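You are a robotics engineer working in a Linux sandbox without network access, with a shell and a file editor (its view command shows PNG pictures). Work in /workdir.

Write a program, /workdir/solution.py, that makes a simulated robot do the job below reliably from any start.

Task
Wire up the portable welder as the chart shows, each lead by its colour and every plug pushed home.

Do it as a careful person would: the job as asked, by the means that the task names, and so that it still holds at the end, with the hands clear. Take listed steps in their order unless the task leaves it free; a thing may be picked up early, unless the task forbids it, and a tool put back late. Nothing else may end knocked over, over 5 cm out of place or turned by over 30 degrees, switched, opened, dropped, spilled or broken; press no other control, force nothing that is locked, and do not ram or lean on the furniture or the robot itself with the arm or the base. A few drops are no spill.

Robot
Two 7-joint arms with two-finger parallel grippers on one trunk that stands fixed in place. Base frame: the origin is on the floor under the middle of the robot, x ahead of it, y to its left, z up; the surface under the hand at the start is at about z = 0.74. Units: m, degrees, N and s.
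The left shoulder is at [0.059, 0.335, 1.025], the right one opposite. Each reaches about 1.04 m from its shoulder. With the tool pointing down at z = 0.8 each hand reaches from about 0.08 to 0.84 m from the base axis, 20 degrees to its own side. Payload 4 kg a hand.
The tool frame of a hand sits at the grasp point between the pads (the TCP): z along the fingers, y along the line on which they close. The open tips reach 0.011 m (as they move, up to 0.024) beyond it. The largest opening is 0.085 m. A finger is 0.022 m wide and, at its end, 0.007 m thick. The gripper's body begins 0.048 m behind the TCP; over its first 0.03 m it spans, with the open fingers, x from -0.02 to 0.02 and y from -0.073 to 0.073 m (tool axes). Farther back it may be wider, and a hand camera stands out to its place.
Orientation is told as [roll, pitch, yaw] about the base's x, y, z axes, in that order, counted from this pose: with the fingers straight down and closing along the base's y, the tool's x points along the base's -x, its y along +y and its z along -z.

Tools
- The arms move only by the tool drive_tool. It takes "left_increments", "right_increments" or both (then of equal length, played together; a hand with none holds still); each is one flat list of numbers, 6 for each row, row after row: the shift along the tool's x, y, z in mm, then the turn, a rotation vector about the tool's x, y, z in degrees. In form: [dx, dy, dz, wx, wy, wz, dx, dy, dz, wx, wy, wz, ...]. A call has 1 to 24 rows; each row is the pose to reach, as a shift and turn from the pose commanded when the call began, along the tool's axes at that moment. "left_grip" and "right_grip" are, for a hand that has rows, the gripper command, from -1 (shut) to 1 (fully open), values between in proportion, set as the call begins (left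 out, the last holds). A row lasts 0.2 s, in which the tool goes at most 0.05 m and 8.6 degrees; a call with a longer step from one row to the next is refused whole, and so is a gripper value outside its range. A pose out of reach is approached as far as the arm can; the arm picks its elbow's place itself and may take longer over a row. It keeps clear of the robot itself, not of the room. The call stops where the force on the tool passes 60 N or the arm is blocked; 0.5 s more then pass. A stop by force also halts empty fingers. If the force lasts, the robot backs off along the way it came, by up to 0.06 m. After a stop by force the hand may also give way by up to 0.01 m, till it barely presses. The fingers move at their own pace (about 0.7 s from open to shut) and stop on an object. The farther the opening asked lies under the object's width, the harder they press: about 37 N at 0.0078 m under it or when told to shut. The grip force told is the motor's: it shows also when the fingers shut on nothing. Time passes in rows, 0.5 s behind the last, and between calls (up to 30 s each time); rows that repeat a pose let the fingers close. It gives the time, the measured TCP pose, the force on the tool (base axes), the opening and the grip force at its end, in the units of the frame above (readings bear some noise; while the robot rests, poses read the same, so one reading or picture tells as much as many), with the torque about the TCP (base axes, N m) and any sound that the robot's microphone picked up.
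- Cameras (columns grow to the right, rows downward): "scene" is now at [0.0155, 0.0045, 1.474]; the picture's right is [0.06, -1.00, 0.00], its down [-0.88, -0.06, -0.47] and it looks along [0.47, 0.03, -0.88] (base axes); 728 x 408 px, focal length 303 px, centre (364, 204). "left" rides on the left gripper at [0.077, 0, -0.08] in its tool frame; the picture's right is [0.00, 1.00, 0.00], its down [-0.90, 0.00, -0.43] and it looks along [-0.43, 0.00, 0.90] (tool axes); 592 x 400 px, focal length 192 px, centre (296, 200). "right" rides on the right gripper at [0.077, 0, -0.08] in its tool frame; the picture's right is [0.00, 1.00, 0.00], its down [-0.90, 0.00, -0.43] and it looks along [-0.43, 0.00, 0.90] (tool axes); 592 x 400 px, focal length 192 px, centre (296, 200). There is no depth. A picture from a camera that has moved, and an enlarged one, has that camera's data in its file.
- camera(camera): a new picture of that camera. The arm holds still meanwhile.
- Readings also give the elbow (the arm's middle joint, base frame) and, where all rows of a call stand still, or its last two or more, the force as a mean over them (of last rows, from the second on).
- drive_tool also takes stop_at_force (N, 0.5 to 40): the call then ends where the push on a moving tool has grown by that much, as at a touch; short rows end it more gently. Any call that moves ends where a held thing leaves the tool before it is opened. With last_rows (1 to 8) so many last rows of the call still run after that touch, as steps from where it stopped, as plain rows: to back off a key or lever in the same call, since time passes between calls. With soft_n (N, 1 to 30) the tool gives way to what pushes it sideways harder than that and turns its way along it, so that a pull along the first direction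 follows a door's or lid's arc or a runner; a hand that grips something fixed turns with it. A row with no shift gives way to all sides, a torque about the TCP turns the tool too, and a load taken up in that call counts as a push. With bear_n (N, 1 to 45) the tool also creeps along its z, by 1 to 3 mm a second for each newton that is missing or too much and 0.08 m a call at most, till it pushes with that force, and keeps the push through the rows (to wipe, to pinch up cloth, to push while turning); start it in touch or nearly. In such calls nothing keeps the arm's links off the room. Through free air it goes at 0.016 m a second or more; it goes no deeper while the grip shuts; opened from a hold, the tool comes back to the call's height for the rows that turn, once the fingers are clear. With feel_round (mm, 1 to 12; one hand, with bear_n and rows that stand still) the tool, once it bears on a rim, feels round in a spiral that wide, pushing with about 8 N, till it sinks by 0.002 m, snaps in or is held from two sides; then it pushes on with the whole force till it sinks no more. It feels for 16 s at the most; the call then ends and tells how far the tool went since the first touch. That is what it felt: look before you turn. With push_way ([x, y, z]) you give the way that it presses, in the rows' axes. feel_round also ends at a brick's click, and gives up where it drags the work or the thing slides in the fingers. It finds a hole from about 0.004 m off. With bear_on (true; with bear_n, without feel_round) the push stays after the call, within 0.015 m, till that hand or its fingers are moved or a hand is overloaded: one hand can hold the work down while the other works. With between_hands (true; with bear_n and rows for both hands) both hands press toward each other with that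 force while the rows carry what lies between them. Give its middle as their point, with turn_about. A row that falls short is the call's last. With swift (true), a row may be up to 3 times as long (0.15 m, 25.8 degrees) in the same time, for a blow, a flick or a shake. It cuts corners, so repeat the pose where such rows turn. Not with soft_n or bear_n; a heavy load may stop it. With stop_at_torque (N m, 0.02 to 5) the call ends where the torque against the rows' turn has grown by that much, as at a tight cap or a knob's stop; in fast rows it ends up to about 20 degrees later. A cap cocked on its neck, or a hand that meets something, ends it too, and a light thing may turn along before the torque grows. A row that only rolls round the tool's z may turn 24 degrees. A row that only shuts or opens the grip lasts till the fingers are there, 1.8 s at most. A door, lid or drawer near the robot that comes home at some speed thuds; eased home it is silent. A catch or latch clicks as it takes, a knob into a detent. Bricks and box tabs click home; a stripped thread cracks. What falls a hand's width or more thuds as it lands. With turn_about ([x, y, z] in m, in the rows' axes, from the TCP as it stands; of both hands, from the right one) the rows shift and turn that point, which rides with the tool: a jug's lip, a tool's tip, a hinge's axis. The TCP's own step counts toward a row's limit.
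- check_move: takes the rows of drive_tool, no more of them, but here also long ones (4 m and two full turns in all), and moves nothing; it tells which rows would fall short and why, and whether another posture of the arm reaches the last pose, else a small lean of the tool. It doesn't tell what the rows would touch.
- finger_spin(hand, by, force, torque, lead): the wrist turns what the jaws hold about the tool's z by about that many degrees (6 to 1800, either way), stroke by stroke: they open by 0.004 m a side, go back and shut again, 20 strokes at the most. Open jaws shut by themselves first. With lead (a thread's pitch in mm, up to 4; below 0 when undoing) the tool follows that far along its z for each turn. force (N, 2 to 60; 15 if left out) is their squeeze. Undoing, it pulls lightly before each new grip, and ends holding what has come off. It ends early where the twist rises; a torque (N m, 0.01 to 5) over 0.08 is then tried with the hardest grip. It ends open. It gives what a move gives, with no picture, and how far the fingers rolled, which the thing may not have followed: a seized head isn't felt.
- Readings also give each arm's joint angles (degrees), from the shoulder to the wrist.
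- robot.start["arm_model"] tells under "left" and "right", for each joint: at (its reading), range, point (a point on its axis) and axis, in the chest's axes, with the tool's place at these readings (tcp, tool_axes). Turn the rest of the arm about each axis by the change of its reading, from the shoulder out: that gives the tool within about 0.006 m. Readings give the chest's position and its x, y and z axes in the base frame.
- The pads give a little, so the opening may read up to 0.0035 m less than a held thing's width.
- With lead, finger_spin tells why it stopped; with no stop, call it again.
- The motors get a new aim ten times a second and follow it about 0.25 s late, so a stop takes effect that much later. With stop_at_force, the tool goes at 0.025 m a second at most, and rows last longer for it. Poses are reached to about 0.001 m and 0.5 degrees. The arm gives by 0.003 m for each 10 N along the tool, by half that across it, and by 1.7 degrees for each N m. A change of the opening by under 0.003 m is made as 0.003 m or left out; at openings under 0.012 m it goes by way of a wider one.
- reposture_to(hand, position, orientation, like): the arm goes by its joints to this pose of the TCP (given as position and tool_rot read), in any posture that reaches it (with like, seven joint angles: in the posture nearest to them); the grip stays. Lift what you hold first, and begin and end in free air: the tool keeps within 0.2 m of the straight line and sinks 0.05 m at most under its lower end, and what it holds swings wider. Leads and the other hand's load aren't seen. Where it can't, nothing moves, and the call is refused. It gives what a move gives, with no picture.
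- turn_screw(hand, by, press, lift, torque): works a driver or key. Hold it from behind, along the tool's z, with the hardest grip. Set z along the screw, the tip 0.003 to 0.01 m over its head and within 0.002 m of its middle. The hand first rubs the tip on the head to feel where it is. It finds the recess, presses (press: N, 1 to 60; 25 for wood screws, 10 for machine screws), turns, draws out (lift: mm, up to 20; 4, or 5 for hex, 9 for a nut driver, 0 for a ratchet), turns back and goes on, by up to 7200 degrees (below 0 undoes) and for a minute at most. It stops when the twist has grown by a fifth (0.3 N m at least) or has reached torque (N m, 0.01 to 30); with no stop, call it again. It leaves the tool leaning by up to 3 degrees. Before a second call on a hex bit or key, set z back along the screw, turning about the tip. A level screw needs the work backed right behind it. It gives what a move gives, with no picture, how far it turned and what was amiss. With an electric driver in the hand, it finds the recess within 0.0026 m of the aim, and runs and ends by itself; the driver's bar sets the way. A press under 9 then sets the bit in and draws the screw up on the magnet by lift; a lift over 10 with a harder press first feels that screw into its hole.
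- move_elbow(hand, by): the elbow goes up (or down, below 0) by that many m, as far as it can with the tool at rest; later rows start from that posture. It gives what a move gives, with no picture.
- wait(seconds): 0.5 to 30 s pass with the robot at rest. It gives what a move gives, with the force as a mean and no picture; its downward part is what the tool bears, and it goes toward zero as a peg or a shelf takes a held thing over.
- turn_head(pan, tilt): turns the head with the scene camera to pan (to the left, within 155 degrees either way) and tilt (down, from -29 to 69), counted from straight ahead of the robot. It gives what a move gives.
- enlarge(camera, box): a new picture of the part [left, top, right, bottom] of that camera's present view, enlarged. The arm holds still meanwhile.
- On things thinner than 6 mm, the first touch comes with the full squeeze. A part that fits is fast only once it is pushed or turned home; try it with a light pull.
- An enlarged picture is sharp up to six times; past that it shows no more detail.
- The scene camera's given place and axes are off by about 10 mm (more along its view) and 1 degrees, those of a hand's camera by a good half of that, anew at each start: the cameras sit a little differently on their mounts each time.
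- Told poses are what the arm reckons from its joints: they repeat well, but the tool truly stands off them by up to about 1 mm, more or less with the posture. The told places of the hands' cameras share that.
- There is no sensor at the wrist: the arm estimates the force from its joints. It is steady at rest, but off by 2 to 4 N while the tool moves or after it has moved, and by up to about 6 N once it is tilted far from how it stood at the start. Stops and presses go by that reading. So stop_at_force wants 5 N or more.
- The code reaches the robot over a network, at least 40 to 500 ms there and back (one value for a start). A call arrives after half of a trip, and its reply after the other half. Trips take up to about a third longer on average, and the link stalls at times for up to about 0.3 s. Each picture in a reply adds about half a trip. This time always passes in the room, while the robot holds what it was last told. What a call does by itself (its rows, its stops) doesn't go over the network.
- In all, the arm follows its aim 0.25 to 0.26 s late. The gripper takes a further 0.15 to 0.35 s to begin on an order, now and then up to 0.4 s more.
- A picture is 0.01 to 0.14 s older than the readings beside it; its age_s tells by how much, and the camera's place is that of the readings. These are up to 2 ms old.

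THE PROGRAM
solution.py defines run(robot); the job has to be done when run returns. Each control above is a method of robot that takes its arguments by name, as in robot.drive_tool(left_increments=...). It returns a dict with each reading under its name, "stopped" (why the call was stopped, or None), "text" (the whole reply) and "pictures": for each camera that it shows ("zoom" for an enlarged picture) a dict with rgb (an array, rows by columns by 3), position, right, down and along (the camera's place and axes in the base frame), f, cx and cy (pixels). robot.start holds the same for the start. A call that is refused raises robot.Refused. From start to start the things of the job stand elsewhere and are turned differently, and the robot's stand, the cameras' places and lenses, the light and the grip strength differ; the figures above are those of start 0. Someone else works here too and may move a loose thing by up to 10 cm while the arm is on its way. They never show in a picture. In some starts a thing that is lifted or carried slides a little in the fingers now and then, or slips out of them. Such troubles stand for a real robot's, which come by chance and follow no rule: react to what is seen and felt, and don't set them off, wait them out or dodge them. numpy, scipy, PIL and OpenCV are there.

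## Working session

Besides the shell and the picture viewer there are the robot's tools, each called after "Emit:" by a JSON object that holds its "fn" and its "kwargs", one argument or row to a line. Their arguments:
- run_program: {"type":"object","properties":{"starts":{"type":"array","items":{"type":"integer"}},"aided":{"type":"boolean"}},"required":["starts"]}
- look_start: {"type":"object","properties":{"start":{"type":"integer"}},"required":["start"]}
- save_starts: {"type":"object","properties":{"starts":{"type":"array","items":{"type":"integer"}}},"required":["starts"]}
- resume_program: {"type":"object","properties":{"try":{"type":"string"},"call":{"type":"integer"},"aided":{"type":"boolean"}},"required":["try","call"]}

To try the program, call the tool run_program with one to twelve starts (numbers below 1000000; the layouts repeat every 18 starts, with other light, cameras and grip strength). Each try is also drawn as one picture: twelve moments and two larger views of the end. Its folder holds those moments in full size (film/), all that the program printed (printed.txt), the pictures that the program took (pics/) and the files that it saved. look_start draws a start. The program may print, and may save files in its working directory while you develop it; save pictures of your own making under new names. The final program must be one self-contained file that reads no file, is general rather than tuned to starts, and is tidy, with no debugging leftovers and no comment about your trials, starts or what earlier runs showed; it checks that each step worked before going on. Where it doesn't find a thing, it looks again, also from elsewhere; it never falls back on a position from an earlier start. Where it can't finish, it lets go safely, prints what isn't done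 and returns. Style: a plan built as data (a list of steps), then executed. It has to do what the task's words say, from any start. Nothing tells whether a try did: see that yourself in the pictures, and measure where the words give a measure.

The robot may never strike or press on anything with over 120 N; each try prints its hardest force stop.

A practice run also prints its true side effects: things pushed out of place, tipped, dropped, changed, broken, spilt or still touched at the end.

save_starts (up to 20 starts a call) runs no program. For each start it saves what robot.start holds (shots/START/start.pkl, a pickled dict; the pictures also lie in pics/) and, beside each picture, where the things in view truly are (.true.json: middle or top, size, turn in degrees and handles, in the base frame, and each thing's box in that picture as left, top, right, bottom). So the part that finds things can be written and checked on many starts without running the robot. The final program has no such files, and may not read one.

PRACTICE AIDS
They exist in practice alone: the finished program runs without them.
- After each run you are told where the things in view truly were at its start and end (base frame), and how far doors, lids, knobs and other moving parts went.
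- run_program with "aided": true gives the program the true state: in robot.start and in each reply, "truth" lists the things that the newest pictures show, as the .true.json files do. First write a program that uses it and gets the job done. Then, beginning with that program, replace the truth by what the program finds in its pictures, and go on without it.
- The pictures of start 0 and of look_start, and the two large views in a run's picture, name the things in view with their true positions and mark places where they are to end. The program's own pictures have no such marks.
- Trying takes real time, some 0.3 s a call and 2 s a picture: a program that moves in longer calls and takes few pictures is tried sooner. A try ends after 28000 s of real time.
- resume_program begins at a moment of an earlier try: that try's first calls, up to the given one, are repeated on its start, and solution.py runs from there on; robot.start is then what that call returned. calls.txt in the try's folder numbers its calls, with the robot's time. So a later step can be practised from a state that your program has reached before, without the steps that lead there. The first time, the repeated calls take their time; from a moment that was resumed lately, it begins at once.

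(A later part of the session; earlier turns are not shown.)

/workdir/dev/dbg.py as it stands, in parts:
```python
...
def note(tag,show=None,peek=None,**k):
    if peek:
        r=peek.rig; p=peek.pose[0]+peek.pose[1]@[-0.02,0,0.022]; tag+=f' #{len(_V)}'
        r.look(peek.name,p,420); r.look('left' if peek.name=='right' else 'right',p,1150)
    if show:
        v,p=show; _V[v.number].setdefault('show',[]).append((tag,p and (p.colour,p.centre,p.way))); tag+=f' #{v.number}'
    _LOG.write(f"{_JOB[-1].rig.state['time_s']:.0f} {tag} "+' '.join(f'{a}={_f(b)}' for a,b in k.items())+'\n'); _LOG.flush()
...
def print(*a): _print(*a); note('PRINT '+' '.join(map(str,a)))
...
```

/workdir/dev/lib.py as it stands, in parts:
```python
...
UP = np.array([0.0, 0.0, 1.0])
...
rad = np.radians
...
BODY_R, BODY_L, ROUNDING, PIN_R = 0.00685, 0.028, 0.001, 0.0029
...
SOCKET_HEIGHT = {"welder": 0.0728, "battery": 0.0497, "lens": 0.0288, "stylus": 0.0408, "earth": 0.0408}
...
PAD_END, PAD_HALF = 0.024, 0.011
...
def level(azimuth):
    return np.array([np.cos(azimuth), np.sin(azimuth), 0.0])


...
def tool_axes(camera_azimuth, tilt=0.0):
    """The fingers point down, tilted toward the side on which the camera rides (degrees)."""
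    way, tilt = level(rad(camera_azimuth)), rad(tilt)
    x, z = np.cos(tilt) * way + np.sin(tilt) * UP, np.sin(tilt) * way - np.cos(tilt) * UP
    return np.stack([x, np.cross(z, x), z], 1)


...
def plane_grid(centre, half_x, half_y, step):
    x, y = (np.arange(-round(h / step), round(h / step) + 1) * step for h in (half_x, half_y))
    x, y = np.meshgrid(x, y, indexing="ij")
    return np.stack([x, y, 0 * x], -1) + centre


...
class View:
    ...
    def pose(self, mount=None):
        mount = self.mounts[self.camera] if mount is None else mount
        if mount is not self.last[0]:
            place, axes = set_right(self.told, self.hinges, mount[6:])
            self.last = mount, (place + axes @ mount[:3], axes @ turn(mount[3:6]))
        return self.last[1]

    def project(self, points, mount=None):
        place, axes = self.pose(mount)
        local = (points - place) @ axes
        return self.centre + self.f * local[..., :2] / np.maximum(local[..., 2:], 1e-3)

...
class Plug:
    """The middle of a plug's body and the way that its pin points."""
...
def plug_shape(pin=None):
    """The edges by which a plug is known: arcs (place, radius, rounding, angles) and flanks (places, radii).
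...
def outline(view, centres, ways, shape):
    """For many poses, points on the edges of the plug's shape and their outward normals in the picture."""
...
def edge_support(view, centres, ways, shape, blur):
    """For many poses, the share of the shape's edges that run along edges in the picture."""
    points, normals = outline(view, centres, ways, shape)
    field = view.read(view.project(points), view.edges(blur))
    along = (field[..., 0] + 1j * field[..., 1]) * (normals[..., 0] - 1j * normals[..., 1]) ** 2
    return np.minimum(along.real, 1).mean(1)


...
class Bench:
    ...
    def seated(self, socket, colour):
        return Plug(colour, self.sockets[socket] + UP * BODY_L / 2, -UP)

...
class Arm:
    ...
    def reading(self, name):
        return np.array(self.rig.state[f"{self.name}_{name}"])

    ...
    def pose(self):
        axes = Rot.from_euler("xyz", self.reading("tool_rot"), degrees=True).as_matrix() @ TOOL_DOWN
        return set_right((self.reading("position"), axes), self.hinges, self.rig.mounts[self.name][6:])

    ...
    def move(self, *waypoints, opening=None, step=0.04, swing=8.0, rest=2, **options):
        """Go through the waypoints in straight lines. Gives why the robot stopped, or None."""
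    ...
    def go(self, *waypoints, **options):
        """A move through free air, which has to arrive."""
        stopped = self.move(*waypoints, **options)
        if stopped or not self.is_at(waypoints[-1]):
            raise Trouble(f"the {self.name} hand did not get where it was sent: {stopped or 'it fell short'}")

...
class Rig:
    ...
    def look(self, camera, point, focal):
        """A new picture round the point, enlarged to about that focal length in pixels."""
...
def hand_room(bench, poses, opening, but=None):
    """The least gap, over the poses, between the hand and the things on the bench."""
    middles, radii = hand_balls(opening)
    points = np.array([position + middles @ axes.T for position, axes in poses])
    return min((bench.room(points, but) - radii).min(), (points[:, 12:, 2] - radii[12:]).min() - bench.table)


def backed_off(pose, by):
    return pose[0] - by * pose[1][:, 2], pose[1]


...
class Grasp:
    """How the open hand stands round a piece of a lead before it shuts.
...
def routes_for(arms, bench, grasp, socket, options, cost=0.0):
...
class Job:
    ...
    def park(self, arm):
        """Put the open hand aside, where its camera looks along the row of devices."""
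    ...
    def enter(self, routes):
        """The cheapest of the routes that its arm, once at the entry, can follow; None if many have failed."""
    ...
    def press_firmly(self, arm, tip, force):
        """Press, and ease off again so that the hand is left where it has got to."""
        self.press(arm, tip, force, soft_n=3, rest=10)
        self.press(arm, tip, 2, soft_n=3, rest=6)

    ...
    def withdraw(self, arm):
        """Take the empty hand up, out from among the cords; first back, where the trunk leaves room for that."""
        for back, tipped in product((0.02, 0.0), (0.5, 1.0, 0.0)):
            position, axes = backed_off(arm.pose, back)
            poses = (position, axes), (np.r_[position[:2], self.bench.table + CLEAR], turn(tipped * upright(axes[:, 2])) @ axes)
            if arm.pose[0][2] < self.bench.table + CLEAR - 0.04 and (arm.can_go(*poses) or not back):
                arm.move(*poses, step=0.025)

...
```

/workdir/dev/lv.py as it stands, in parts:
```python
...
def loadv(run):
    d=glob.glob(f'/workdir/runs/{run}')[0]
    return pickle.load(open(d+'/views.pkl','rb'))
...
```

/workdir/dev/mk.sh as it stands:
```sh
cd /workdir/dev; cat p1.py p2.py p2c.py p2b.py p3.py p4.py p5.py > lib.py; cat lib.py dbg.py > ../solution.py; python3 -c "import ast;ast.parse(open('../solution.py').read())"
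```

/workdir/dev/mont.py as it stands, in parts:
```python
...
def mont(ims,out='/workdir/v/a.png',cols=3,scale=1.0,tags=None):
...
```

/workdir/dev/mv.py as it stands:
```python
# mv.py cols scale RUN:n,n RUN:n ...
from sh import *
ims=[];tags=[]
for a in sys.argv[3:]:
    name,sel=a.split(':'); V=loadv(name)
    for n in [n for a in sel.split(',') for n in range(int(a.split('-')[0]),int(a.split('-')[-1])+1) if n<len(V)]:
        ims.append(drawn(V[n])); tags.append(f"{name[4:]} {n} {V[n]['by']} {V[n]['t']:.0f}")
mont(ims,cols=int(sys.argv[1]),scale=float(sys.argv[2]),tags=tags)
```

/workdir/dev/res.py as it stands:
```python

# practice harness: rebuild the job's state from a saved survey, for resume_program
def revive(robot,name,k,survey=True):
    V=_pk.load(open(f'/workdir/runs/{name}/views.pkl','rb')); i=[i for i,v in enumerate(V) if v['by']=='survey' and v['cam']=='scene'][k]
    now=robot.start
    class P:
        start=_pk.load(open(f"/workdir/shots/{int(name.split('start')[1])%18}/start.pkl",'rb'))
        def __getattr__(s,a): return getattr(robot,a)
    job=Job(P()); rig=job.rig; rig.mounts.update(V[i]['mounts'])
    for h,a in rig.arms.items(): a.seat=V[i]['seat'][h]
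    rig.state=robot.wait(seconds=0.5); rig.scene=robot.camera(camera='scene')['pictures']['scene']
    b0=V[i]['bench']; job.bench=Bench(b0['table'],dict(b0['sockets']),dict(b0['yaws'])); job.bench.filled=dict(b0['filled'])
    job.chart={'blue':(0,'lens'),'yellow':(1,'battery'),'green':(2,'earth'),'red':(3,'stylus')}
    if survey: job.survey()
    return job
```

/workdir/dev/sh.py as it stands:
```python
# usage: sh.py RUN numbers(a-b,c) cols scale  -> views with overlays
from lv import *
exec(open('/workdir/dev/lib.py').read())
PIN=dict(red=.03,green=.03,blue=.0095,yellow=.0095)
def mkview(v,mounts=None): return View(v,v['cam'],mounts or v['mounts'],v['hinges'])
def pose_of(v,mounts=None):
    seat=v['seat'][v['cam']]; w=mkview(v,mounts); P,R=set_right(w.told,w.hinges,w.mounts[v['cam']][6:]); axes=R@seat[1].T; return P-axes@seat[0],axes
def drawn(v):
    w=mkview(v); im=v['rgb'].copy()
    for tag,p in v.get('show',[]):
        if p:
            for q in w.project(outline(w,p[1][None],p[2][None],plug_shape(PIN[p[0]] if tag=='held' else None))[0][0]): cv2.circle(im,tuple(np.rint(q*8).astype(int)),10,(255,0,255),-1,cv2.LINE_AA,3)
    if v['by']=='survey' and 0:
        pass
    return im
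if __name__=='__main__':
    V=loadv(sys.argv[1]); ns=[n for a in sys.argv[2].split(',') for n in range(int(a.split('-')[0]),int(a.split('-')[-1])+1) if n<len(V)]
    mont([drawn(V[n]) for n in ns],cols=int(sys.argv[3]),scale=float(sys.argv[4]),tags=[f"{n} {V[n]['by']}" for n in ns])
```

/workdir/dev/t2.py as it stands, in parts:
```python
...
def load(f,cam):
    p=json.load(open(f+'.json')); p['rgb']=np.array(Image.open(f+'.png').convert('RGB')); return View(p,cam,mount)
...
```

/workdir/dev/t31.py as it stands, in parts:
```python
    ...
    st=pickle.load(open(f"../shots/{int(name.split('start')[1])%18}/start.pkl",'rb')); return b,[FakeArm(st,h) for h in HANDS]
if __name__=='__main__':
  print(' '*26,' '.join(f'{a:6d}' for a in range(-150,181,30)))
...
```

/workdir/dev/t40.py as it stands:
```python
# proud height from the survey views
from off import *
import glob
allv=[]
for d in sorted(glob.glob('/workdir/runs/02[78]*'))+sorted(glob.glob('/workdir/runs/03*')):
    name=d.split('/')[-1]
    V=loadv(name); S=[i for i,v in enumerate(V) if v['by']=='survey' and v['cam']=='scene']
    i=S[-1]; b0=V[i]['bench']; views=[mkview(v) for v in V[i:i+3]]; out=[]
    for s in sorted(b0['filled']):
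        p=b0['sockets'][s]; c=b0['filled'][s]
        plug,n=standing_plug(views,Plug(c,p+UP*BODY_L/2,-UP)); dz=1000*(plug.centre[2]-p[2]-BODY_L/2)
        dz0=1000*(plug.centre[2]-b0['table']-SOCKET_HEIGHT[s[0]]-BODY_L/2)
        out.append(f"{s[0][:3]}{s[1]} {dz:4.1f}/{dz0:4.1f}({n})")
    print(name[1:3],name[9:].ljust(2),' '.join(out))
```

View /workdir/v/a.png

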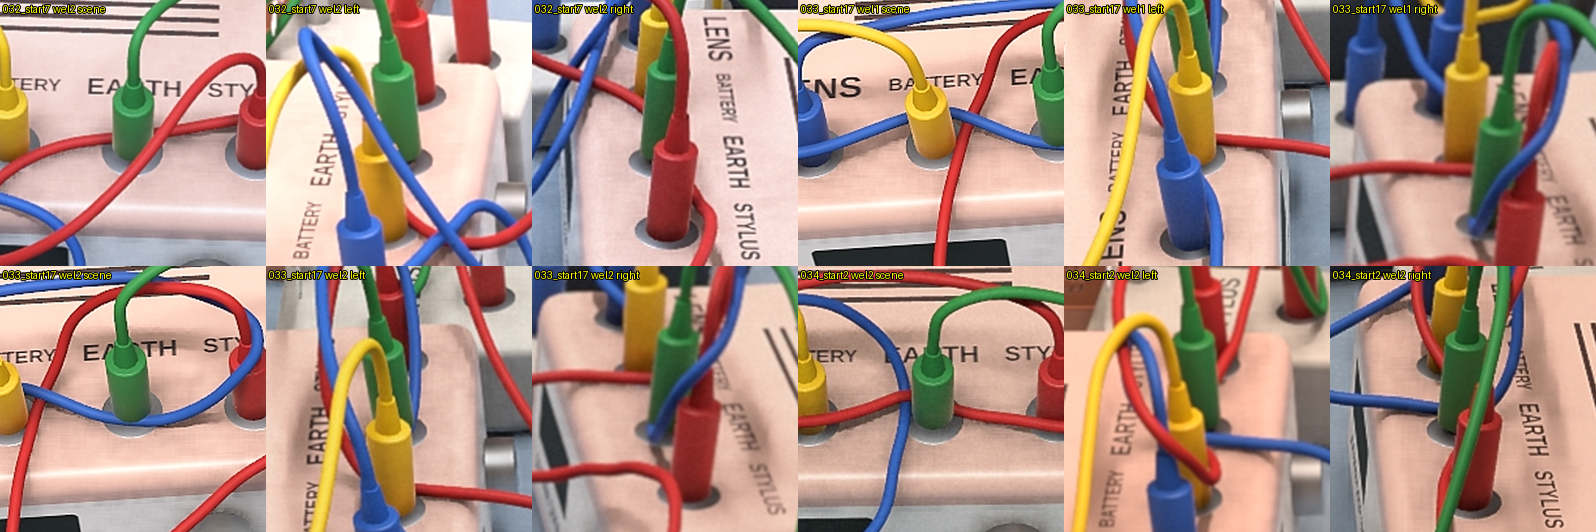

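```bash
cd /workdir/runs; ls 033_start17 028_start17; cd ../dev; python3 t40.py; python3 - <<'E'
from off import *
for name in ('032_start7','033_start17','034_start2'):
    V=loadv(name); b=V[-1]['bench']; print(name,b['table'],{s[0][:3]+str(s[1]):round(1000*(p[2]-b['table']-SOCKET_HEIGHT[s[0]]),1) for s,p in b['sockets'].items()}); print(V[-1]['truth'])
E
```

```text
028_start17:
calls.log
calls.txt
film
film.png
log.txt
pics
printed.txt
solution.py
views.pkl

033_start17:
calls.log
calls.txt
film
film.png
log.txt
pics
printed.txt
solution.py
views.pkl
27 12 bat0  1.9/ 1.4(3) ear0  0.5/-0.1(3) len0  1.4/ 0.4(2) sty0  0.1/ 0.4(2) wel0  0.3/-0.1(3) wel1 -0.0/-0.7(3) wel2  0.3/-0.6(3) wel3 -0.0/ 0.5(3)
27 15 bat0 -1.2/ 0.9(3) ear0 -0.9/-1.1(2) len0 -1.9/-1.0(3) sty0 -0.2/-0.2(3) wel0 -0.4/-0.4(3) wel1  0.1/ 0.1(2) wel2 -1.0/-0.1(3) wel3  0.6/-0.5(2)
27 2  bat0  0.2/ 0.7(3) ear0 -0.3/-0.7(3) sty0 -0.7/-0.7(3) wel1 -1.0/-1.7(3) wel2  0.5/-0.6(2) wel3 -1.5/-1.9(2)
27 9  bat0 -0.1/ 0.8(2) ear0 -1.5/-1.0(3) len0  0.4/-0.5(3) sty0 -1.4/-1.0(3) wel0 -0.7/ 0.1(2) wel1 -0.4/-0.5(3) wel2  0.1/-0.0(1) wel3 -1.6/-0.1(2)
28 14 bat0  0.6/ 1.2(3) ear0  0.6/-0.5(3) len0  0.8/ 0.1(3) sty0 -1.0/-0.4(3) wel0 -0.6/-1.0(2) wel1  1.0/-0.2(3) wel2 -0.2/-0.7(3) wel3  0.7/-0.8(3)
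28 17 bat0  0.2/ 1.9(3) ear0 -1.0/-0.5(3) len0 -1.7/-0.1(2) sty0  0.0/-0.6(3) wel0 -1.4/-0.1(3) wel1 -0.0/ 0.0(3) wel2 -1.4/ 0.1(1) wel3  0.8/-0.4(3)
28 2  bat0  0.2/ 1.1(3) ear0  1.0/-0.1(3) len0 -0.3/-0.3(2) sty0 -0.5/-0.1(3) wel0 -0.9/-1.3(1) wel1  0.3/-0.5(3) wel2  2.1/ 3.1(3) wel3 -1.0/-0.6(3)
28 6  bat0  0.7/-0.0(1) ear0 -2.3/-0.8(3) len0  0.7/-0.7(2) sty0 -1.0/ 0.0(3) wel0  0.0/-1.4(2) wel1  0.3/ 0.2(2) wel2  0.7/-0.6(2) wel3 -0.1/ 0.2(2)
28 7  bat0  0.5/ 0.9(3) ear0 -0.2/-0.4(2) len0  1.2/-0.5(3) sty0  0.0/ 0.2(0) wel2  0.4/-1.2(2) wel3 -2.1/-0.6(3)
30 2  ear0  1.0/-0.1(3) len0 -0.2/-0.2(3) sty0 -0.5/-0.1(3) wel0 -1.9/-2.4(2) wel2  2.3/ 3.0(3) wel3 -2.1/-1.7(3)
31 11 bat0  0.7/ 1.6(3) len0  0.3/-1.2(2) sty0 -1.0/ 0.1(3) wel0 -0.4/-0.5(2) wel1 -0.5/-1.3(3) wel2 -2.0/-1.4(3) wel3  1.6/ 3.1(3)
31 17 bat0  0.3/ 1.5(3) ear0 -2.4/-1.4(3) len0 -0.2/-0.2(2) sty0 -2.6/-1.5(3) wel0 -1.5/ 0.1(3) wel1 -0.3/-0.8(3) wel2 -0.7/-0.7(1) wel3  0.2/-0.8(3)
31 4  bat0  0.5/ 0.6(3) ear0  0.4/-0.8(3) len0 -0.1/-0.4(3) sty0  0.5/-0.3(2) wel0 -1.0/-0.4(2) wel1 -1.3/-2.2(3) wel2 -0.7/-1.0(2) wel3 -0.8/-0.7(3)
31 7  bat0  2.0/ 0.8(3) ear0 -1.3/-0.4(3) len0 -0.2/-0.4(3) sty0  1.5/ 0.2(3) wel0 -0.6/-0.2(2) wel1 -1.2/-0.7(3) wel2  2.8/ 3.1(2) wel3 -0.5/-0.5(3)
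32 7  bat0  2.0/ 0.8(3) ear0 -1.2/-0.4(3) len0 -0.1/-0.3(3) sty0  1.4/ 0.1(3) wel0 -0.5/-0.1(2) wel1 -1.0/-0.5(3) wel2  3.1/ 3.5(3) wel3 -0.8/-0.8(3)
33 17 bat0  0.1/ 1.8(3) ear0 -1.7/-1.2(3) len0 -2.0/-0.5(2) sty0 -0.2/-0.8(3) wel0 -1.4/-0.1(3) wel1 -1.3/-1.3(3) wel2 -2.4/-0.9(2) wel3 -0.1/-1.3(3)
34 2  bat0  0.3/ 1.2(3) ear0  0.9/-0.2(3) len0 -0.5/-0.6(2) sty0 -0.6/-0.2(3) wel0 -0.8/-1.2(1) wel1  1.0/ 0.3(2) wel2  2.1/ 3.2(3) wel3 -1.2/-0.7(3)
032_start7 0.7404585879257682 {'wel0': np.float64(0.4), 'wel1': np.float64(0.5), 'wel2': np.float64(0.3), 'wel3': np.float64(0.0), 'bat0': np.float64(-1.2), 'len0': np.float64(-0.2), 'sty0': np.float64(-1.3), 'ear0': np.float64(0.8)}
None
033_start17 0.740066697624844 {'wel0': np.float64(1.3), 'wel1': np.float64(0.0), 'wel2': np.float64(1.5), 'wel3': np.float64(-1.2), 'bat0': np.float64(1.7), 'len0': np.float64(1.5), 'sty0': np.float64(-0.6), 'ear0': np.float64(0.5)}
None
034_start2 0.7396397258456753 {'wel0': np.float64(-0.4), 'wel1': np.float64(-0.7), 'wel2': np.float64(1.1), 'wel3': np.float64(0.4), 'bat0': np.float64(1.0), 'len0': np.float64(-0.1), 'sty0': np.float64(0.4), 'ear0': np.float64(-1.1)}
None
```

```bash
cd /workdir/dev; python3 - <<'E'
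import json,glob
t=json.load(open(glob.glob('/workdir/shots/2/pics/*scene.true.json')[0] if glob.glob('/workdir/shots/2/pics/*scene.true.json') else glob.glob('/workdir/shots/2/**/*scene*.true.json',recursive=True)[0]))
print(str(t)[:1500])
E
cat > x6.py <<'E'
def tz(robot,job,socket,tag):
    t=robot.camera(camera='scene').get('truth') or []
    p=job.bench.sockets[socket]
    t=t if isinstance(t,list) else t.get('things',t)
    out=[(x.get('name'),x.get('middle')) for x in t if x.get('middle') and np.linalg.norm(np.array(x['middle'][:2])-p[:2])<0.012]
    note('TRUE '+tag,out=out,welder=[x.get('middle') for x in t if 'welder' in x.get('name','')][:1])
def sweep_grasp(bench,socket,azimuth,flip):
    place,out=bench.sockets[socket],level(azimuth); axes=tool_axes(np.degrees(azimuth)+flip)
    plug=bench.seated(socket,bench.filled[socket])
    at=lambda edge,h: (place+out*(edge-PAD_HALF)+UP*(PAD_END+h),axes)
    return Grasp(plug,plug,(),at(-0.008,0),0.02,True,0.0),[at(0.014,0),at(PAD_HALF,BODY_L+0.005)]
def _run(robot):
    t=robot.start['time_s']
    name,_,az=min([('028_start17',574,180),('031_start7',647,10),('028_start2',668,0)],key=lambda a:abs(a[1]-t))
    job=revive(robot,name,-1); socket=('welder',2); bench=job.bench
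    tz(robot,job,socket,'before')
    routes=[]
    for flip in (0,180):
        g,poses=sweep_grasp(bench,socket,rad(az),flip)
        note('room',r=hand_room(bench,[g.pose]+poses,0.02))
        routes+=routes_for(job.arms,bench,g,None,[(0,poses)])
    route=job.enter(routes); arm=route.arm; g=route.grasp
    arm.go(backed_off(g.pose,0.06),opening=0.02)
    note('over',peek=arm)
    st=arm.move(backed_off(g.pose,0.02),step=0.015,stop_at_force=10)
    st=arm.move(g.pose,step=0.004,stop_at_force=8)
    note('down',st=st,short=1000*(arm.pose[0]-g.pose[0]),F=arm.reading('ft_force'),peek=arm)
    st=arm.move(route.carrying[0],step=0.003,stop_at_force=12)
    note('swept',st=st,short=1000*(arm.pose[0]-route.carrying[0][0]),F=arm.reading('ft_force'),heard=job.rig.heard,peek=arm)
    tz(robot,job,socket,'swept')
    arm.move(route.carrying[1],step=0.01); note('up',peek=arm)
    arm.move(opening=0.0); note('boot',w=1000*arm.reading('gripper_width'))
    tip=(bench.sockets[socket]-UP*0.03-arm.pose[0])@arm.pose[1]
    job.press_firmly(arm,tip,34)
    note('seated',top=1000*(arm.pose[0][2]-PAD_END-bench.sockets[socket][2]-BODY_L),w=1000*arm.reading('gripper_width'),peek=arm)
    arm.move(opening=0.024); job.withdraw(arm); job.park(arm)
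    tz(robot,job,socket,'end')
    job.rig.look('scene',bench.sockets[socket],2000)
E
sh mk.sh; cat lib.py dbg.py res.py x6.py > ../solution.py
```

```text
{'time_s': 0.0, 'things': [{'name': 'yellow lead', 'centre': [0.251, 0.217, 0.743], 'corners': [[0.221, 0.299, 0.742], [0.253, 0.114, 0.747], [0.292, 0.123, 0.747], [0.245, 0.305, 0.742]], 'top_z': 0.747, 'box': [293, 202, 364, 221]}, {'name': 'yellow plug', 'centre': [0.258, 0.093, 0.747], 'size': [0.014, 0.014, 0.048], 'yaw': -157.0, 'tilt': 90, 'foot_top_z': [0.74, 0.754], 'box': [362, 218, 380, 224]}, {'name': 'yellow plug', 'centre': [0.297, 0.101, 0.747], 'size': [0.014, 0.014, 0.048], 'yaw': -155.0, 'tilt': 90, 'foot_top_z': [0.74, 0.754], 'box': [363, 205, 381, 210]}, {'name': 'blue lead', 'centre': [0.37, -0.162, 0.743], 'corners': [[0.35, -0.063, 0.747], [0.357, -0.249, 0.742], [0.384, -0.25, 0.742], [0.39, -0.06, 0.747]], 'top_z': 0.747, 'box': [437, 193, 509, 224]}, {'name': 'blue plug', 'centre': [0.348, -0.041, 0.747], 'size': [0.014, 0.014, 0.048], 'yaw': -172.0, 'tilt': 90, 'foot_top_z': [0.74, 0.754], 'box': [419, 201, 437, 208]}, {'name': 'blue plug', 'centre': [0.388, -0.038, 0.747], 'size': [0.014, 0.014, 0.048], 'yaw': -164.0, 'tilt': 90, 'foot_top_z': [0.74, 0.754], 'box': [421, 188, 438, 195]}, {'name': 'red lead', 'centre': [0.355, 0.211, 0.743], 'corners': [[0.34, 0.299, 0.742], [0.335, 0.11, 0.747], [0.375, 0.11, 0.747], [0.369, 0.3, 0.742]], 'top_z': 0.747, 'box': [309, 167, 376, 195]}, {'name': 'red plug', 'centre': [0.335, 0.078, 0.747], 'size': [0.014, 0.014, 0.068], 'yaw': -170.0, 'tilt': 90, 'foot_top_z': [0.74, 0.754], 'box': [372, 193, 396, 2
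```

Emit:
{"fn": "resume_program", "kwargs": {
  "try": "031_start7",
  "call": 326,
  "aided": true
}}

```text
start 7: the program ran to its end; ended at 688 s after 34 calls; force stops 0; side effects: none; picture: runs/035_start7/film.png
truly, at the start (base frame, m): yellow lead middle [0.337, 0.304, 0.743]; yellow plug middle [0.282, 0.192, 0.747], turned -25.0 degrees; yellow plug middle [0.32, 0.181, 0.747], turned 169.0 degrees; blue lead middle [0.347, -0.136, 0.743]; blue plug middle [0.344, -0.011, 0.747], turned -176.0 degrees; blue plug middle [0.383, -0.019, 0.747], turned -159.0 degrees; red lead middle [0.338, 0.203, 0.745]; red plug middle [0.342, 0.072, 0.747], turned -160.0 degrees; red plug middle [0.382, 0.078, 0.747], turned 6.0 degrees; green lead middle [0.318, -0.21, 0.744]; green plug middle [0.248, -0.096, 0.747], turned -153.0 degrees; green plug middle [0.274, -0.084, 0.747], turned -164.0 degrees; lens stand middle [0.457, 0.175, 0.795], turned -87.0 degrees; portable welder middle [0.477, 0.021, 0.776], turned -92.0 degrees; battery pack middle [0.524, 0.281, 0.765], turned -95.0 degrees; stylus stand middle [0.471, -0.132, 0.797], turned -98.0 degrees
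truly, at the end (base frame, m): yellow lead middle [0.489, 0.17, 0.83]; yellow plug middle [0.494, 0.283, 0.804], turned -40.0 degrees; yellow plug middle [0.456, 0.043, 0.826], turned -14.0 degrees; blue lead middle [0.437, 0.076, 0.83]; blue plug middle [0.456, 0.085, 0.826], turned -136.0 degrees; blue plug middle [0.425, 0.173, 0.782], turned -141.0 degrees; red lead middle [0.438, -0.027, 0.832]; red plug middle [0.453, -0.041, 0.816], turned 49.0 degrees; red plug middle [0.442, -0.128, 0.784], turned 22.0 degrees; green lead middle [0.513, -0.104, 0.82]; green plug middle [0.499, -0.239, 0.784], turned -159.0 degrees; green plug middle [0.454, 0.001, 0.816], turned -145.0 degrees; purple cloth middle [0.409, 0.519, 0.753], its own corners [[0.283, 0.609, 0.746], [0.282, 0.423, 0.748], [0.553, 0.45, 0.746], [0.546, 0.606, 0.746]], 64% lying open; pink mailer left inner wall middle [0.36, -0.498, 0.741], turned to 0.0 degrees (shut 90.0, open 0.0); pink mailer left wall top middle [0.36, -0.53, 0.741], turned to 0.0 degrees (shut 90.0, open 0.0); wooden tray middle [0.41, 0.515, 0.749], turned -90.0 degrees
truly, parts that move: pink mailer left inner wall turns from 90 (shut) to 0 (open) degrees: 0 at the start, 0 to 0 on the way, 0 at the end; pink mailer left wall top turns from 90 (shut) to 0 (open) degrees: 0 at the start, 0 to 0 on the way, 0 at the end
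```

```bash
cd /workdir/dev; cat ../runs/035_start7/log.txt; tail -22 ../runs/035_start7/calls.log | cut -c1-210; python3 mv.py 4 0.62 035_start7:3-13
```

```text
648 TRUE before out=[] welder=[]
648 room r=0.001
648 room r=0.001
655 route arm=left socket=None style=[] s=0.000 at=[0.453 0.000 0.828] gcost=0.000 cost=0.000 tried=1
657 over #3 
663 down #5 st=stopped in row 7 (left hand): the force on the tool changed by as much as was asked; the commanded pose now lies on the row's line, as far along as the tool got short=[1.1 0.860 6.6] F=[-0.500 1.3 4.3]
666 swept #7 st=None short=[-2.0 -1.8 1.9] F=[-4.9 0.000 8.9] heard=     
666 TRUE swept out=[] welder=[None]
669 up #9 
671 boot w=7.6
674 press n=34 heard=[] went=[0.004 0.101 -4.0] F=[-2.2 1.5 34] st=
676 press n=2 heard=[] went=[-0.800 0.901 0.398] F=[1.5 -2.4 2.8] st=
676 seated #11 top=-0.920 w=7.6
687 TRUE end out=[] welder=[]
654.8 enter repos l n1 cmd=[0.0 0.0 0.0] got=[43 -503 -19.5] F=[0.8, -1.4, 1.3] T=[0.2, 0.08, 0.04] w=85.3 p=[0.403 -0.003 1.1] q=[8.7 39 -71 73 37 92 -84]  
657.1 _run drive l n7 cmd=[32 0.1 -164] got=[32 0.6 -164] F=[0.3, -0.5, 1.3] T=[0.07, 0.19, 0.13] w=20.4 p=[0.435 -0.003 0.898] q=[8.3 50 -64 87 47 72 -88]  
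660.4 _run drive l n5 cmd=[-0.2 -0.5 -40] got=[0.1 -0.9 -40] F=[-0.4, -1.5, 2.2] T=[0.27, 0.09, 0.09] w=20.4 p=[0.435 -0.004 0.858] q=[9.3 53 -61 89 49 68 -90]  
662.6 _run drive l n8 cmd=[-0.3 0.4 -20.2] got=[0.8 1.3 -13.6] F=[-0.5, 1.3, 4.3] T=[-0.08, 0.0, 0.06] w=20.4 p=[0.436 -0.002 0.844] q=[8.8 54 -61 91 51 65 -92]  stopped in row 7 (left hand): the force on the t
666.0 _run drive l n10 cmd=[20.5 3.0 -6.6] got=[18.5 1.2 -4.7] F=[-4.9, 0.0, 8.9] T=[-0.07, -0.03, 0.08] w=20.4 p=[0.454 -0.001 0.839] q=[8.9 56 -60 87 51 67 -88]  
668.9 _run drive l n6 cmd=[-0.9 1.3 31] got=[1.5 2.2 27.9] F=[-0.4, -2.0, 0.4] T=[0.3, -0.01, -0.03] w=20.4 p=[0.456 0.001 0.867] q=[8.1 54 -62 86 49 71 -87]  
671.0 _run drive l n2 cmd=[0.0 0.0 0.0] got=[0.1 -0.1 0.9] F=[-0.1, -1.7, 3.1] T=[0.13, 0.0, -0.05] w=7.6 p=[0.456 0.001 0.868] q=[8.1 54 -62 86 49 71 -87]  
673.8 press drive l n10 cmd=[0.0 0.0 0.0] got=[0.0 0.1 -4.0] F=[-2.2, 1.5, 34.0] T=[0.05, 0.08, 0.02] w=7.6 p=[0.456 0.001 0.864] q=[8.0 54 -61 87 49 69 -88]  
675.7 press drive l n6 cmd=[0.0 0.0 0.0] got=[-0.8 0.9 0.4] F=[1.5, -2.4, 2.8] T=[-0.15, -0.08, -0.02] w=7.6 p=[0.455 0.002 0.865] q=[7.9 53 -61 87 49 69 -87]  
677.8 _run drive l n2 cmd=[0.0 0.0 0.0] got=[0.2 1.2 1.1] F=[-0.6, -1.0, 0.9] T=[0.07, -0.01, -0.02] w=24.4 p=[0.455 0.003 0.866] q=[7.7 53 -61 87 48 69 -87]  
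681.0 withdraw drive l n11 cmd=[0.0 0.1 205] got=[-0.6 0.1 204] F=[-0.6, -0.8, 2.0] T=[0.14, 0.04, 0.06] w=24.4 p=[0.454 0.003 1.1] q=[9.6 42 -68 64 39 96 -77]  
684.9 park repos l n1 cmd=[0.0 0.0 0.0] got=[-95 497 10.4] F=[-0.1, 0.7, -0.1] T=[-0.06, 0.02, 0.02] w=24.4 p=[0.359 0.5 1.1] q=[-38 8.9 -1.6 91 -8.0 86 -52]  
686.9 park drive l n2 cmd=[0.0 0.0 0.0] got=[0.5 -0.1 0.3] F=[-0.4, 0.5, 0.3] T=[-0.05, -0.04, 0.0] w=85.3 p=[0.360 0.5 1.1] q=[-38 8.9 -1.6 91 -7.9 86 -52]  
```

View /workdir/v/a.png

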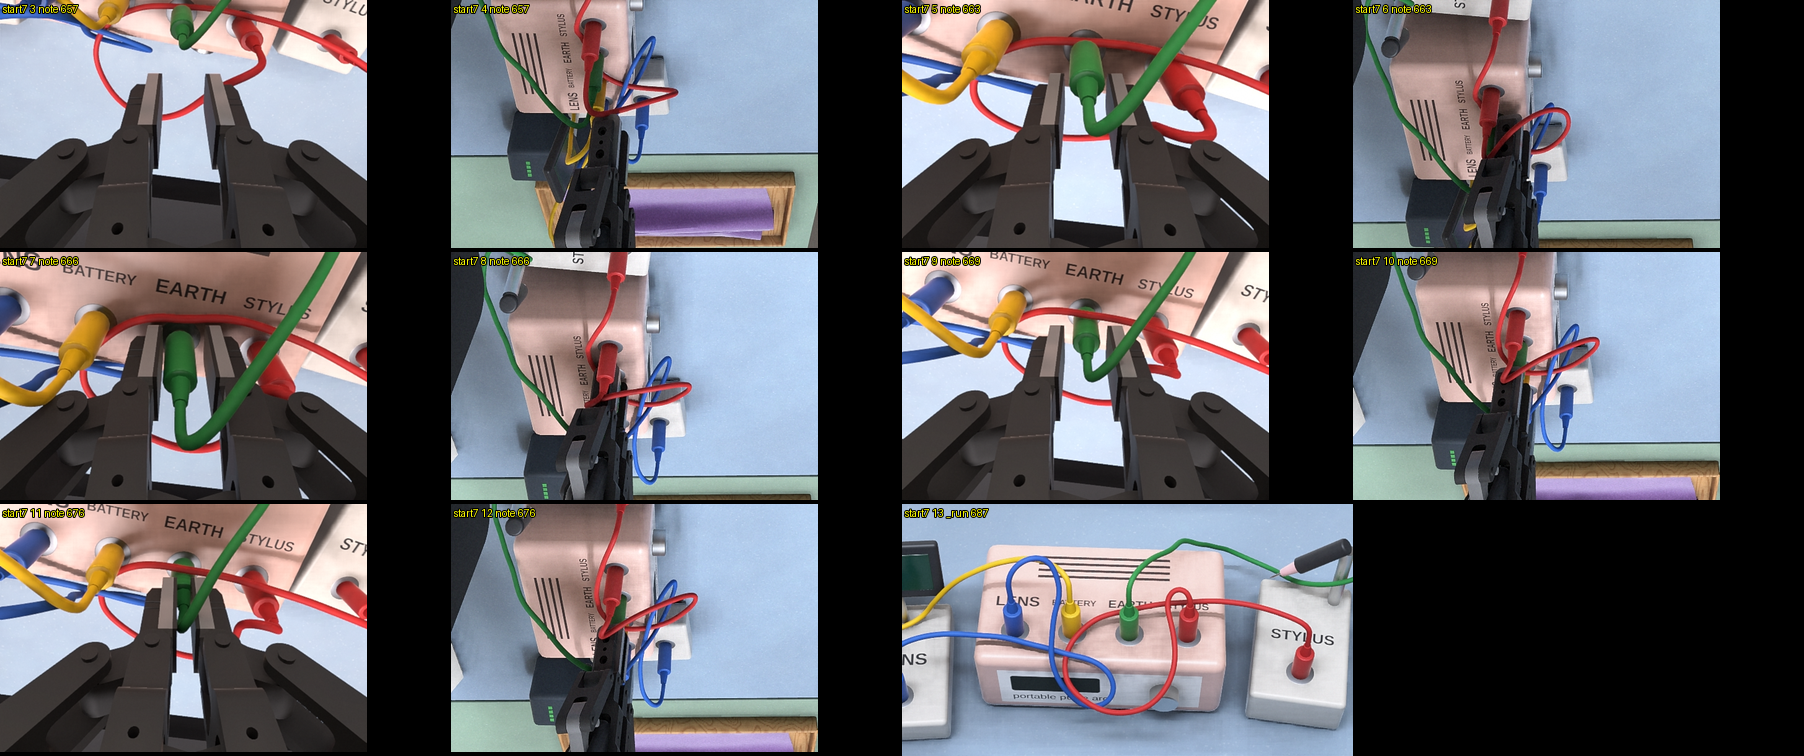

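```bash
cd /workdir/dev; sed -i "s/x.get('middle')/x.get('centre')/g; s/x\['middle'\]/x['centre']/g" x6.py; cat lib.py dbg.py res.py x6.py > ../solution.py
```

```text
(no output)
```

Emit:
{"fn": "resume_program", "kwargs": {
  "try": "028_start17",
  "call": 316,
  "aided": true
}}

```text
start 17: the program ran to its end; ended at 619 s after 34 calls; force stops 0; side effects: none; picture: runs/036_start17/film.png
truly, at the start (base frame, m): yellow lead middle [0.294, 0.28, 0.743]; yellow plug middle [0.256, 0.169, 0.747], turned 162.0 degrees; yellow plug middle [0.293, 0.153, 0.747], turned 167.0 degrees; blue lead middle [0.363, -0.104, 0.743]; blue plug middle [0.343, 0.019, 0.747], turned -173.0 degrees; blue plug middle [0.383, 0.019, 0.747], turned -135.0 degrees; red lead middle [0.342, 0.369, 0.743]; red plug middle [0.335, 0.235, 0.747], turned -165.0 degrees; red plug middle [0.374, 0.239, 0.747], turned -7.0 degrees; green lead middle [0.295, -0.14, 0.743]; green plug middle [0.267, -0.009, 0.747], turned -10.0 degrees; green plug middle [0.307, -0.006, 0.747], turned -6.0 degrees; stylus stand middle [0.479, -0.042, 0.797], turned -86.0 degrees; portable welder middle [0.487, 0.118, 0.776], turned -85.0 degrees; battery pack middle [0.46, 0.381, 0.765], turned -75.0 degrees; earth block middle [0.515, -0.152, 0.76], turned -102.0 degrees
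truly, at the end (base frame, m): yellow lead middle [0.47, 0.278, 0.838]; yellow plug middle [0.43, 0.374, 0.804], turned -9.0 degrees; yellow plug middle [0.462, 0.136, 0.828], turned 9.0 degrees; blue lead middle [0.463, 0.145, 0.834]; blue plug middle [0.44, 0.272, 0.783], turned -140.0 degrees; blue plug middle [0.46, 0.178, 0.827], turned 179.0 degrees; red lead middle [0.446, 0.065, 0.822]; red plug middle [0.449, -0.044, 0.784], turned -18.0 degrees; red plug middle [0.471, 0.053, 0.816], turned -18.0 degrees; green lead middle [0.49, -0.041, 0.819]; green plug middle [0.467, 0.095, 0.816], turned -112.0 degrees; green plug middle [0.485, -0.145, 0.784], turned 169.0 degrees; pink mailer left outer wall middle [0.36, -0.462, 0.741], turned to -0.0 degrees (shut 90.0, open 0.0); pink mailer left wall top middle [0.36, -0.43, 0.741], turned to 0.0 degrees (shut 90.0, open 0.0); pink mailer middle [0.36, -0.58, 0.741], turned -90.0 degrees; pink mailer left front ear middle [0.278, -0.471, 0.741], turned to -0.0 degrees (shut 90.0, open 0.0)
truly, parts that move: pink mailer left outer wall turns from 90 (shut) to 0 (open) degrees: -0 at the start, -0 to -0 on the way, -0 at the end; pink mailer left wall top turns from 90 (shut) to 0 (open) degrees: 0 at the start, 0 to 0 on the way, 0 at the end; pink mailer left front ear turns from 90 (shut) to 0 (open) degrees: -0 at the start, -0 to -0 on the way, -0 at the end
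```

Emit:
{"fn": "resume_program", "kwargs": {
  "try": "028_start2",
  "call": 344,
  "aided": true
}}

```text
start 2: the program ran to its end; ended at 706 s after 34 calls; force stops 0; side effects: none; picture: runs/037_start2/film.png
truly, at the start (base frame, m): yellow lead middle [0.251, 0.217, 0.743]; yellow plug middle [0.258, 0.093, 0.747], turned -157.0 degrees; yellow plug middle [0.297, 0.101, 0.747], turned -155.0 degrees; blue lead middle [0.37, -0.162, 0.743]; blue plug middle [0.348, -0.041, 0.747], turned -172.0 degrees; blue plug middle [0.388, -0.038, 0.747], turned -164.0 degrees; red lead middle [0.355, 0.211, 0.743]; red plug middle [0.335, 0.078, 0.747], turned -170.0 degrees; red plug middle [0.375, 0.078, 0.747], turned -13.0 degrees; green lead middle [0.277, -0.223, 0.743]; green plug middle [0.257, -0.09, 0.747], turned -14.0 degrees; green plug middle [0.297, -0.09, 0.747], turned -9.0 degrees; battery pack middle [0.456, 0.289, 0.765], turned -85.0 degrees; lens stand middle [0.508, 0.186, 0.795], turned -87.0 degrees; stylus stand middle [0.457, -0.148, 0.797], turned -94.0 degrees; portable welder middle [0.474, 0.02, 0.776], turned -90.0 degrees
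truly, at the end (base frame, m): yellow lead middle [0.466, 0.167, 0.83]; yellow plug middle [0.426, 0.286, 0.804], turned -32.0 degrees; yellow plug middle [0.452, 0.041, 0.826], turned -21.0 degrees; blue lead middle [0.454, 0.074, 0.831]; blue plug middle [0.477, 0.183, 0.782], turned -139.0 degrees; blue plug middle [0.452, 0.082, 0.827], turned 168.0 degrees; red lead middle [0.453, -0.016, 0.851]; red plug middle [0.427, -0.145, 0.784], turned -20.0 degrees; red plug middle [0.452, -0.043, 0.816], turned -26.0 degrees; green lead middle [0.444, -0.142, 0.826]; green plug middle [0.452, -0.001, 0.816], turned -156.0 degrees; green plug middle [0.468, -0.243, 0.784], turned 170.0 degrees; purple cloth middle [0.409, 0.519, 0.753], its own corners [[0.283, 0.609, 0.746], [0.282, 0.423, 0.748], [0.554, 0.449, 0.746], [0.547, 0.606, 0.746]], 64% lying open; pink mailer left inner wall middle [0.36, -0.498, 0.741], turned to 0.0 degrees (shut 90.0, open 0.0); pink mailer left wall top middle [0.36, -0.53, 0.741], turned to 0.0 degrees (shut 90.0, open 0.0); wooden tray middle [0.41, 0.515, 0.749], turned -90.0 degrees
truly, parts that move: pink mailer left inner wall turns from 90 (shut) to 0 (open) degrees: 0 at the start, 0 to 0 on the way, 0 at the end; pink mailer left wall top turns from 90 (shut) to 0 (open) degrees: 0 at the start, 0 to 0 on the way, 0 at the end
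```

```bash
cd /workdir/dev; cut -c1-260 ../runs/036_start17/log.txt ../runs/037_start2/log.txt; python3 mv.py 5 0.55 036_start17:3,5,7,11,13 037_start2:3,5,7,11,13
```

```text
573 moved welder by=[-1.1 -0.551 0.000] yaw=-1.000
573 TRUE before out=[('green plug', [0.467, 0.095, 0.819])] welder=[]
573 room r=0.002
573 room r=0.002
585 route arm=left socket=None style=[] s=0.000 at=[0.466 0.095 0.828] gcost=0.000 cost=0.000 tried=1
587 over #3 
592 down #5 st=stopped in row 5 (left hand): the force on the tool changed by as much as was asked; the commanded pose now lies on the row's line, as far along as the tool got short=[-1.3 -3.7 14.9] F=[-0.100 1.5 3.2]
594 swept #7 st=stopped in row 7 (left hand): the force on the tool changed by as much as was asked; the commanded pose now lies on the row's line, as far along as the tool got short=[14.1 -2.8 12.5] F=[2.6 2.9 1.9] heard=     
594 TRUE swept out=[('green plug', [0.467, 0.094, 0.819])] welder=[[0.487, 0.118, 0.776]]
596 up #9 
598 boot w=7.2
601 press n=34 heard=['snap'] went=[0.006 -0.504 -3.3] F=[-0.900 3.7 33] st=
602 press n=2 heard=['snap'] went=[-0.103 0.804 -0.005] F=[1.1 -0.100 2.4] st=
602 seated #11 top=0.111 w=7.2
618 TRUE end out=[('green plug', [0.467, 0.095, 0.816])] welder=[]
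669 TRUE before out=[('green plug', [0.452, -0.001, 0.819])] welder=[]
669 room r=0.002
669 room r=0.002
676 route arm=left socket=None style=[] s=0.000 at=[0.451 -0.001 0.828] gcost=0.000 cost=0.000 tried=1
678 over #3 
683 down #5 st=None short=[0.279 -0.601 2.1] F=[0.000 0.300 3.7]
686 swept #7 st=None short=[-6.2 -2.3 1.8] F=[-8.4 -1.8 9.4] heard=     
686 TRUE swept out=[('green plug', [0.452, -0.001, 0.819])] welder=[[0.474, 0.02, 0.776]]
688 up #9 
691 boot w=7.5
693 press n=34 heard=['snap'] went=[-0.094 -0.498 -3.5] F=[-2.0 0.400 33] st=
695 press n=2 heard=['snap'] went=[-0.600 0.797 0.002] F=[0.300 -3.7 2.4] st=
695 seated #11 top=-1.8 w=7.5
706 TRUE end out=[('green plug', [0.452, -0.001, 0.816])] welder=[]
```

View /workdir/v/a.png

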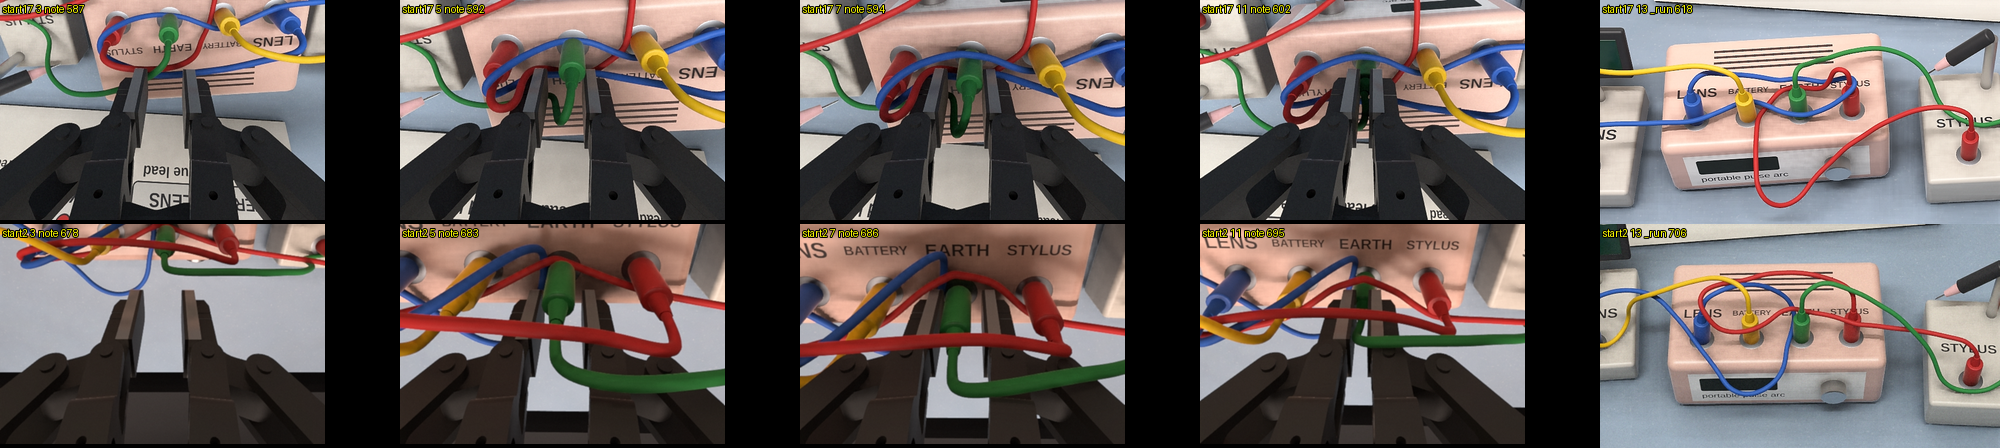

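```bash
cd /workdir/dev; cat > t43.py <<'E'
from off import *
def standing_out(view,plug,WR=0.0103,blur=0,dbg=False):
    shifts=plane_grid(np.zeros(3),0.002,0.0015,0.00025).reshape(-1,3); heights=np.arange(-0.002,0.0081,0.00025)
    ways=np.tile(-UP,(len(shifts),1))
    washer=([(BODY_L/2,WR,0.0,np.linspace(-40,220,27))],[])
    w=edge_support(view,plug.centre+shifts,ways,washer,blur)
    b=np.array([edge_support(view,plug.centre+shifts+h*UP,ways,plug_shape(0.0),blur) for h in heights])
    tot=b+0.7*w-0.01*((shifts/0.001)**2).sum(1)
    i,j=np.unravel_index(tot.argmax(),tot.shape)
    return heights[i],b[i,j],w[j],shifts[j],tot.max(1)
TRUE={('032_start7',2):4,('033_start17',1):2,('033_start17',2):3,('034_start2',2):3}
if __name__=='__main__':
  ims=[];tags=[]
  for name in ('032_start7','033_start17','034_start2'):
    V=loadv(name); Z=[v for v in V if v['by']=='_run']; b=Z[0]['bench']
    for k,(s,p) in enumerate(b['sockets'].items()):
        views=[mkview(v) for v in Z[3*k:3*k+3]]; c=b['filled'][s]; plug=Plug(c,p+UP*BODY_L/2,-UP)
        out=[]
        for v in views:
            h,sb,sw,sh,_=standing_out(v,plug); out.append(f"{1000*h:5.2f} b{sb:.2f} w{sw:.2f}")
        best=max(np.arange(0.009,0.012,0.0002),key=lambda r:standing_out(views[0],plug,r)[2]) if name=='032_start7' else 0
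        print(name,s[0][:3],s[1],TRUE.get((name,k),0),' | '.join(out),round(1000*best,1))
        v=views[0]; h,sb,sw,sh,_=standing_out(v,plug); c0=v.project(p+0.012*UP); S=5
        M=np.float32([[S,0,200-c0[0]*S],[0,S,240-c0[1]*S]]); im=cv2.warpAffine(v.rgb,M,(400,480),flags=cv2.INTER_CUBIC)
        for cen,shape in ((plug.centre+sh,([(BODY_L/2,0.0103,0.0,np.linspace(-40,220,27))],[])),(plug.centre+sh+h*UP,plug_shape(0.0))):
            for q in v.project(outline(v,cen[None],-UP[None],shape)[0][0]): cv2.circle(im,tuple(np.rint(q*S+M[:,2]).astype(int)),2,(255,0,255),-1)
        ims.append(im); tags.append(f"{name[4:]} {s[0][:3]}{s[1]} {1000*h:.1f}")
  mont(ims,cols=8,scale=0.6,tags=tags)
E
python3 t43.py
```

```text
032_start7 wel 0 0 -2.00 b0.41 w0.49 |  0.00 b0.47 w0.47 | -1.00 b0.19 w0.19 10.2
032_start7 wel 1 0 -0.75 b0.57 w0.51 | -0.50 b0.28 w0.09 | -0.50 b0.25 w0.04 10.4
032_start7 wel 2 4  2.25 b0.41 w0.32 |  3.50 b0.36 w0.24 |  3.50 b0.22 w0.24 10.6
032_start7 wel 3 0 -0.75 b0.56 w0.72 | -0.50 b0.35 w0.34 | -0.25 b0.61 w0.72 10.4
032_start7 bat 0 0  0.50 b0.64 w0.74 |  1.50 b0.68 w0.72 |  1.25 b0.43 w0.02 10.6
032_start7 len 0 0 -0.75 b0.53 w0.74 |  0.00 b0.58 w0.74 |  0.00 b0.47 w0.62 10.2
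032_start7 sty 0 0 -1.00 b0.59 w0.78 |  0.75 b0.34 w0.25 |  0.25 b0.61 w0.64 10.4
032_start7 ear 0 0 -1.00 b0.55 w0.84 | -0.75 b0.47 w0.82 | -0.25 b0.58 w0.75 10.2
033_start17 wel 0 0  0.50 b0.26 w0.24 | -0.75 b0.39 w0.32 | -1.00 b0.25 w0.30 0
033_start17 wel 1 2 -1.75 b0.46 w0.34 | -0.50 b0.25 w0.21 |  1.00 b0.35 w0.16 0
033_start17 wel 2 3  2.75 b0.47 w0.46 |  0.75 b0.33 w0.34 |  2.25 b0.17 w0.35 0
033_start17 wel 3 0  0.50 b0.42 w0.62 |  0.00 b0.16 w0.16 |  0.75 b0.38 w0.36 0
033_start17 bat 0 0 -0.25 b0.66 w0.73 |  1.00 b0.61 w0.77 |  0.00 b0.53 w0.33 0
033_start17 len 0 0 -1.00 b0.32 w0.76 |  0.25 b0.45 w0.64 | -1.75 b0.24 w0.26 0
033_start17 sty 0 0 -0.50 b0.59 w0.77 | -0.50 b0.48 w0.62 |  0.25 b0.53 w0.74 0
033_start17 ear 0 0 -0.25 b0.45 w0.61 | -0.75 b0.33 w0.40 | -1.25 b0.41 w0.65 0
034_start2 wel 0 0  0.50 b0.31 w0.48 |  8.00 b0.38 w0.33 | -1.25 b0.11 w0.14 0
034_start2 wel 1 0 -1.00 b0.33 w0.35 | -0.50 b0.22 w0.24 |  0.00 b0.29 w0.27 0
034_start2 wel 2 3  0.75 b0.49 w0.35 |  2.75 b0.30 w0.31 |  2.00 b0.32 w0.13 0
034_start2 wel 3 0 -1.50 b0.48 w0.44 | -1.25 b0.18 w0.24 | -2.00 b0.38 w0.29 0
034_start2 bat 0 0  0.50 b0.67 w0.74 |  1.25 b0.67 w0.68 |  0.25 b0.58 w0.46 0
034_start2 len 0 0 -1.25 b0.34 w0.45 |  0.00 b0.43 w0.74 |  2.50 b0.18 w-0.08 0
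034_start2 sty 0 0 -0.50 b0.50 w0.50 | -1.00 b0.36 w0.64 |  0.50 b0.61 w0.51 0
034_start2 ear 0 0 -0.50 b0.49 w0.58 |  0.00 b0.44 w0.60 |  0.50 b0.60 w0.59 0
```

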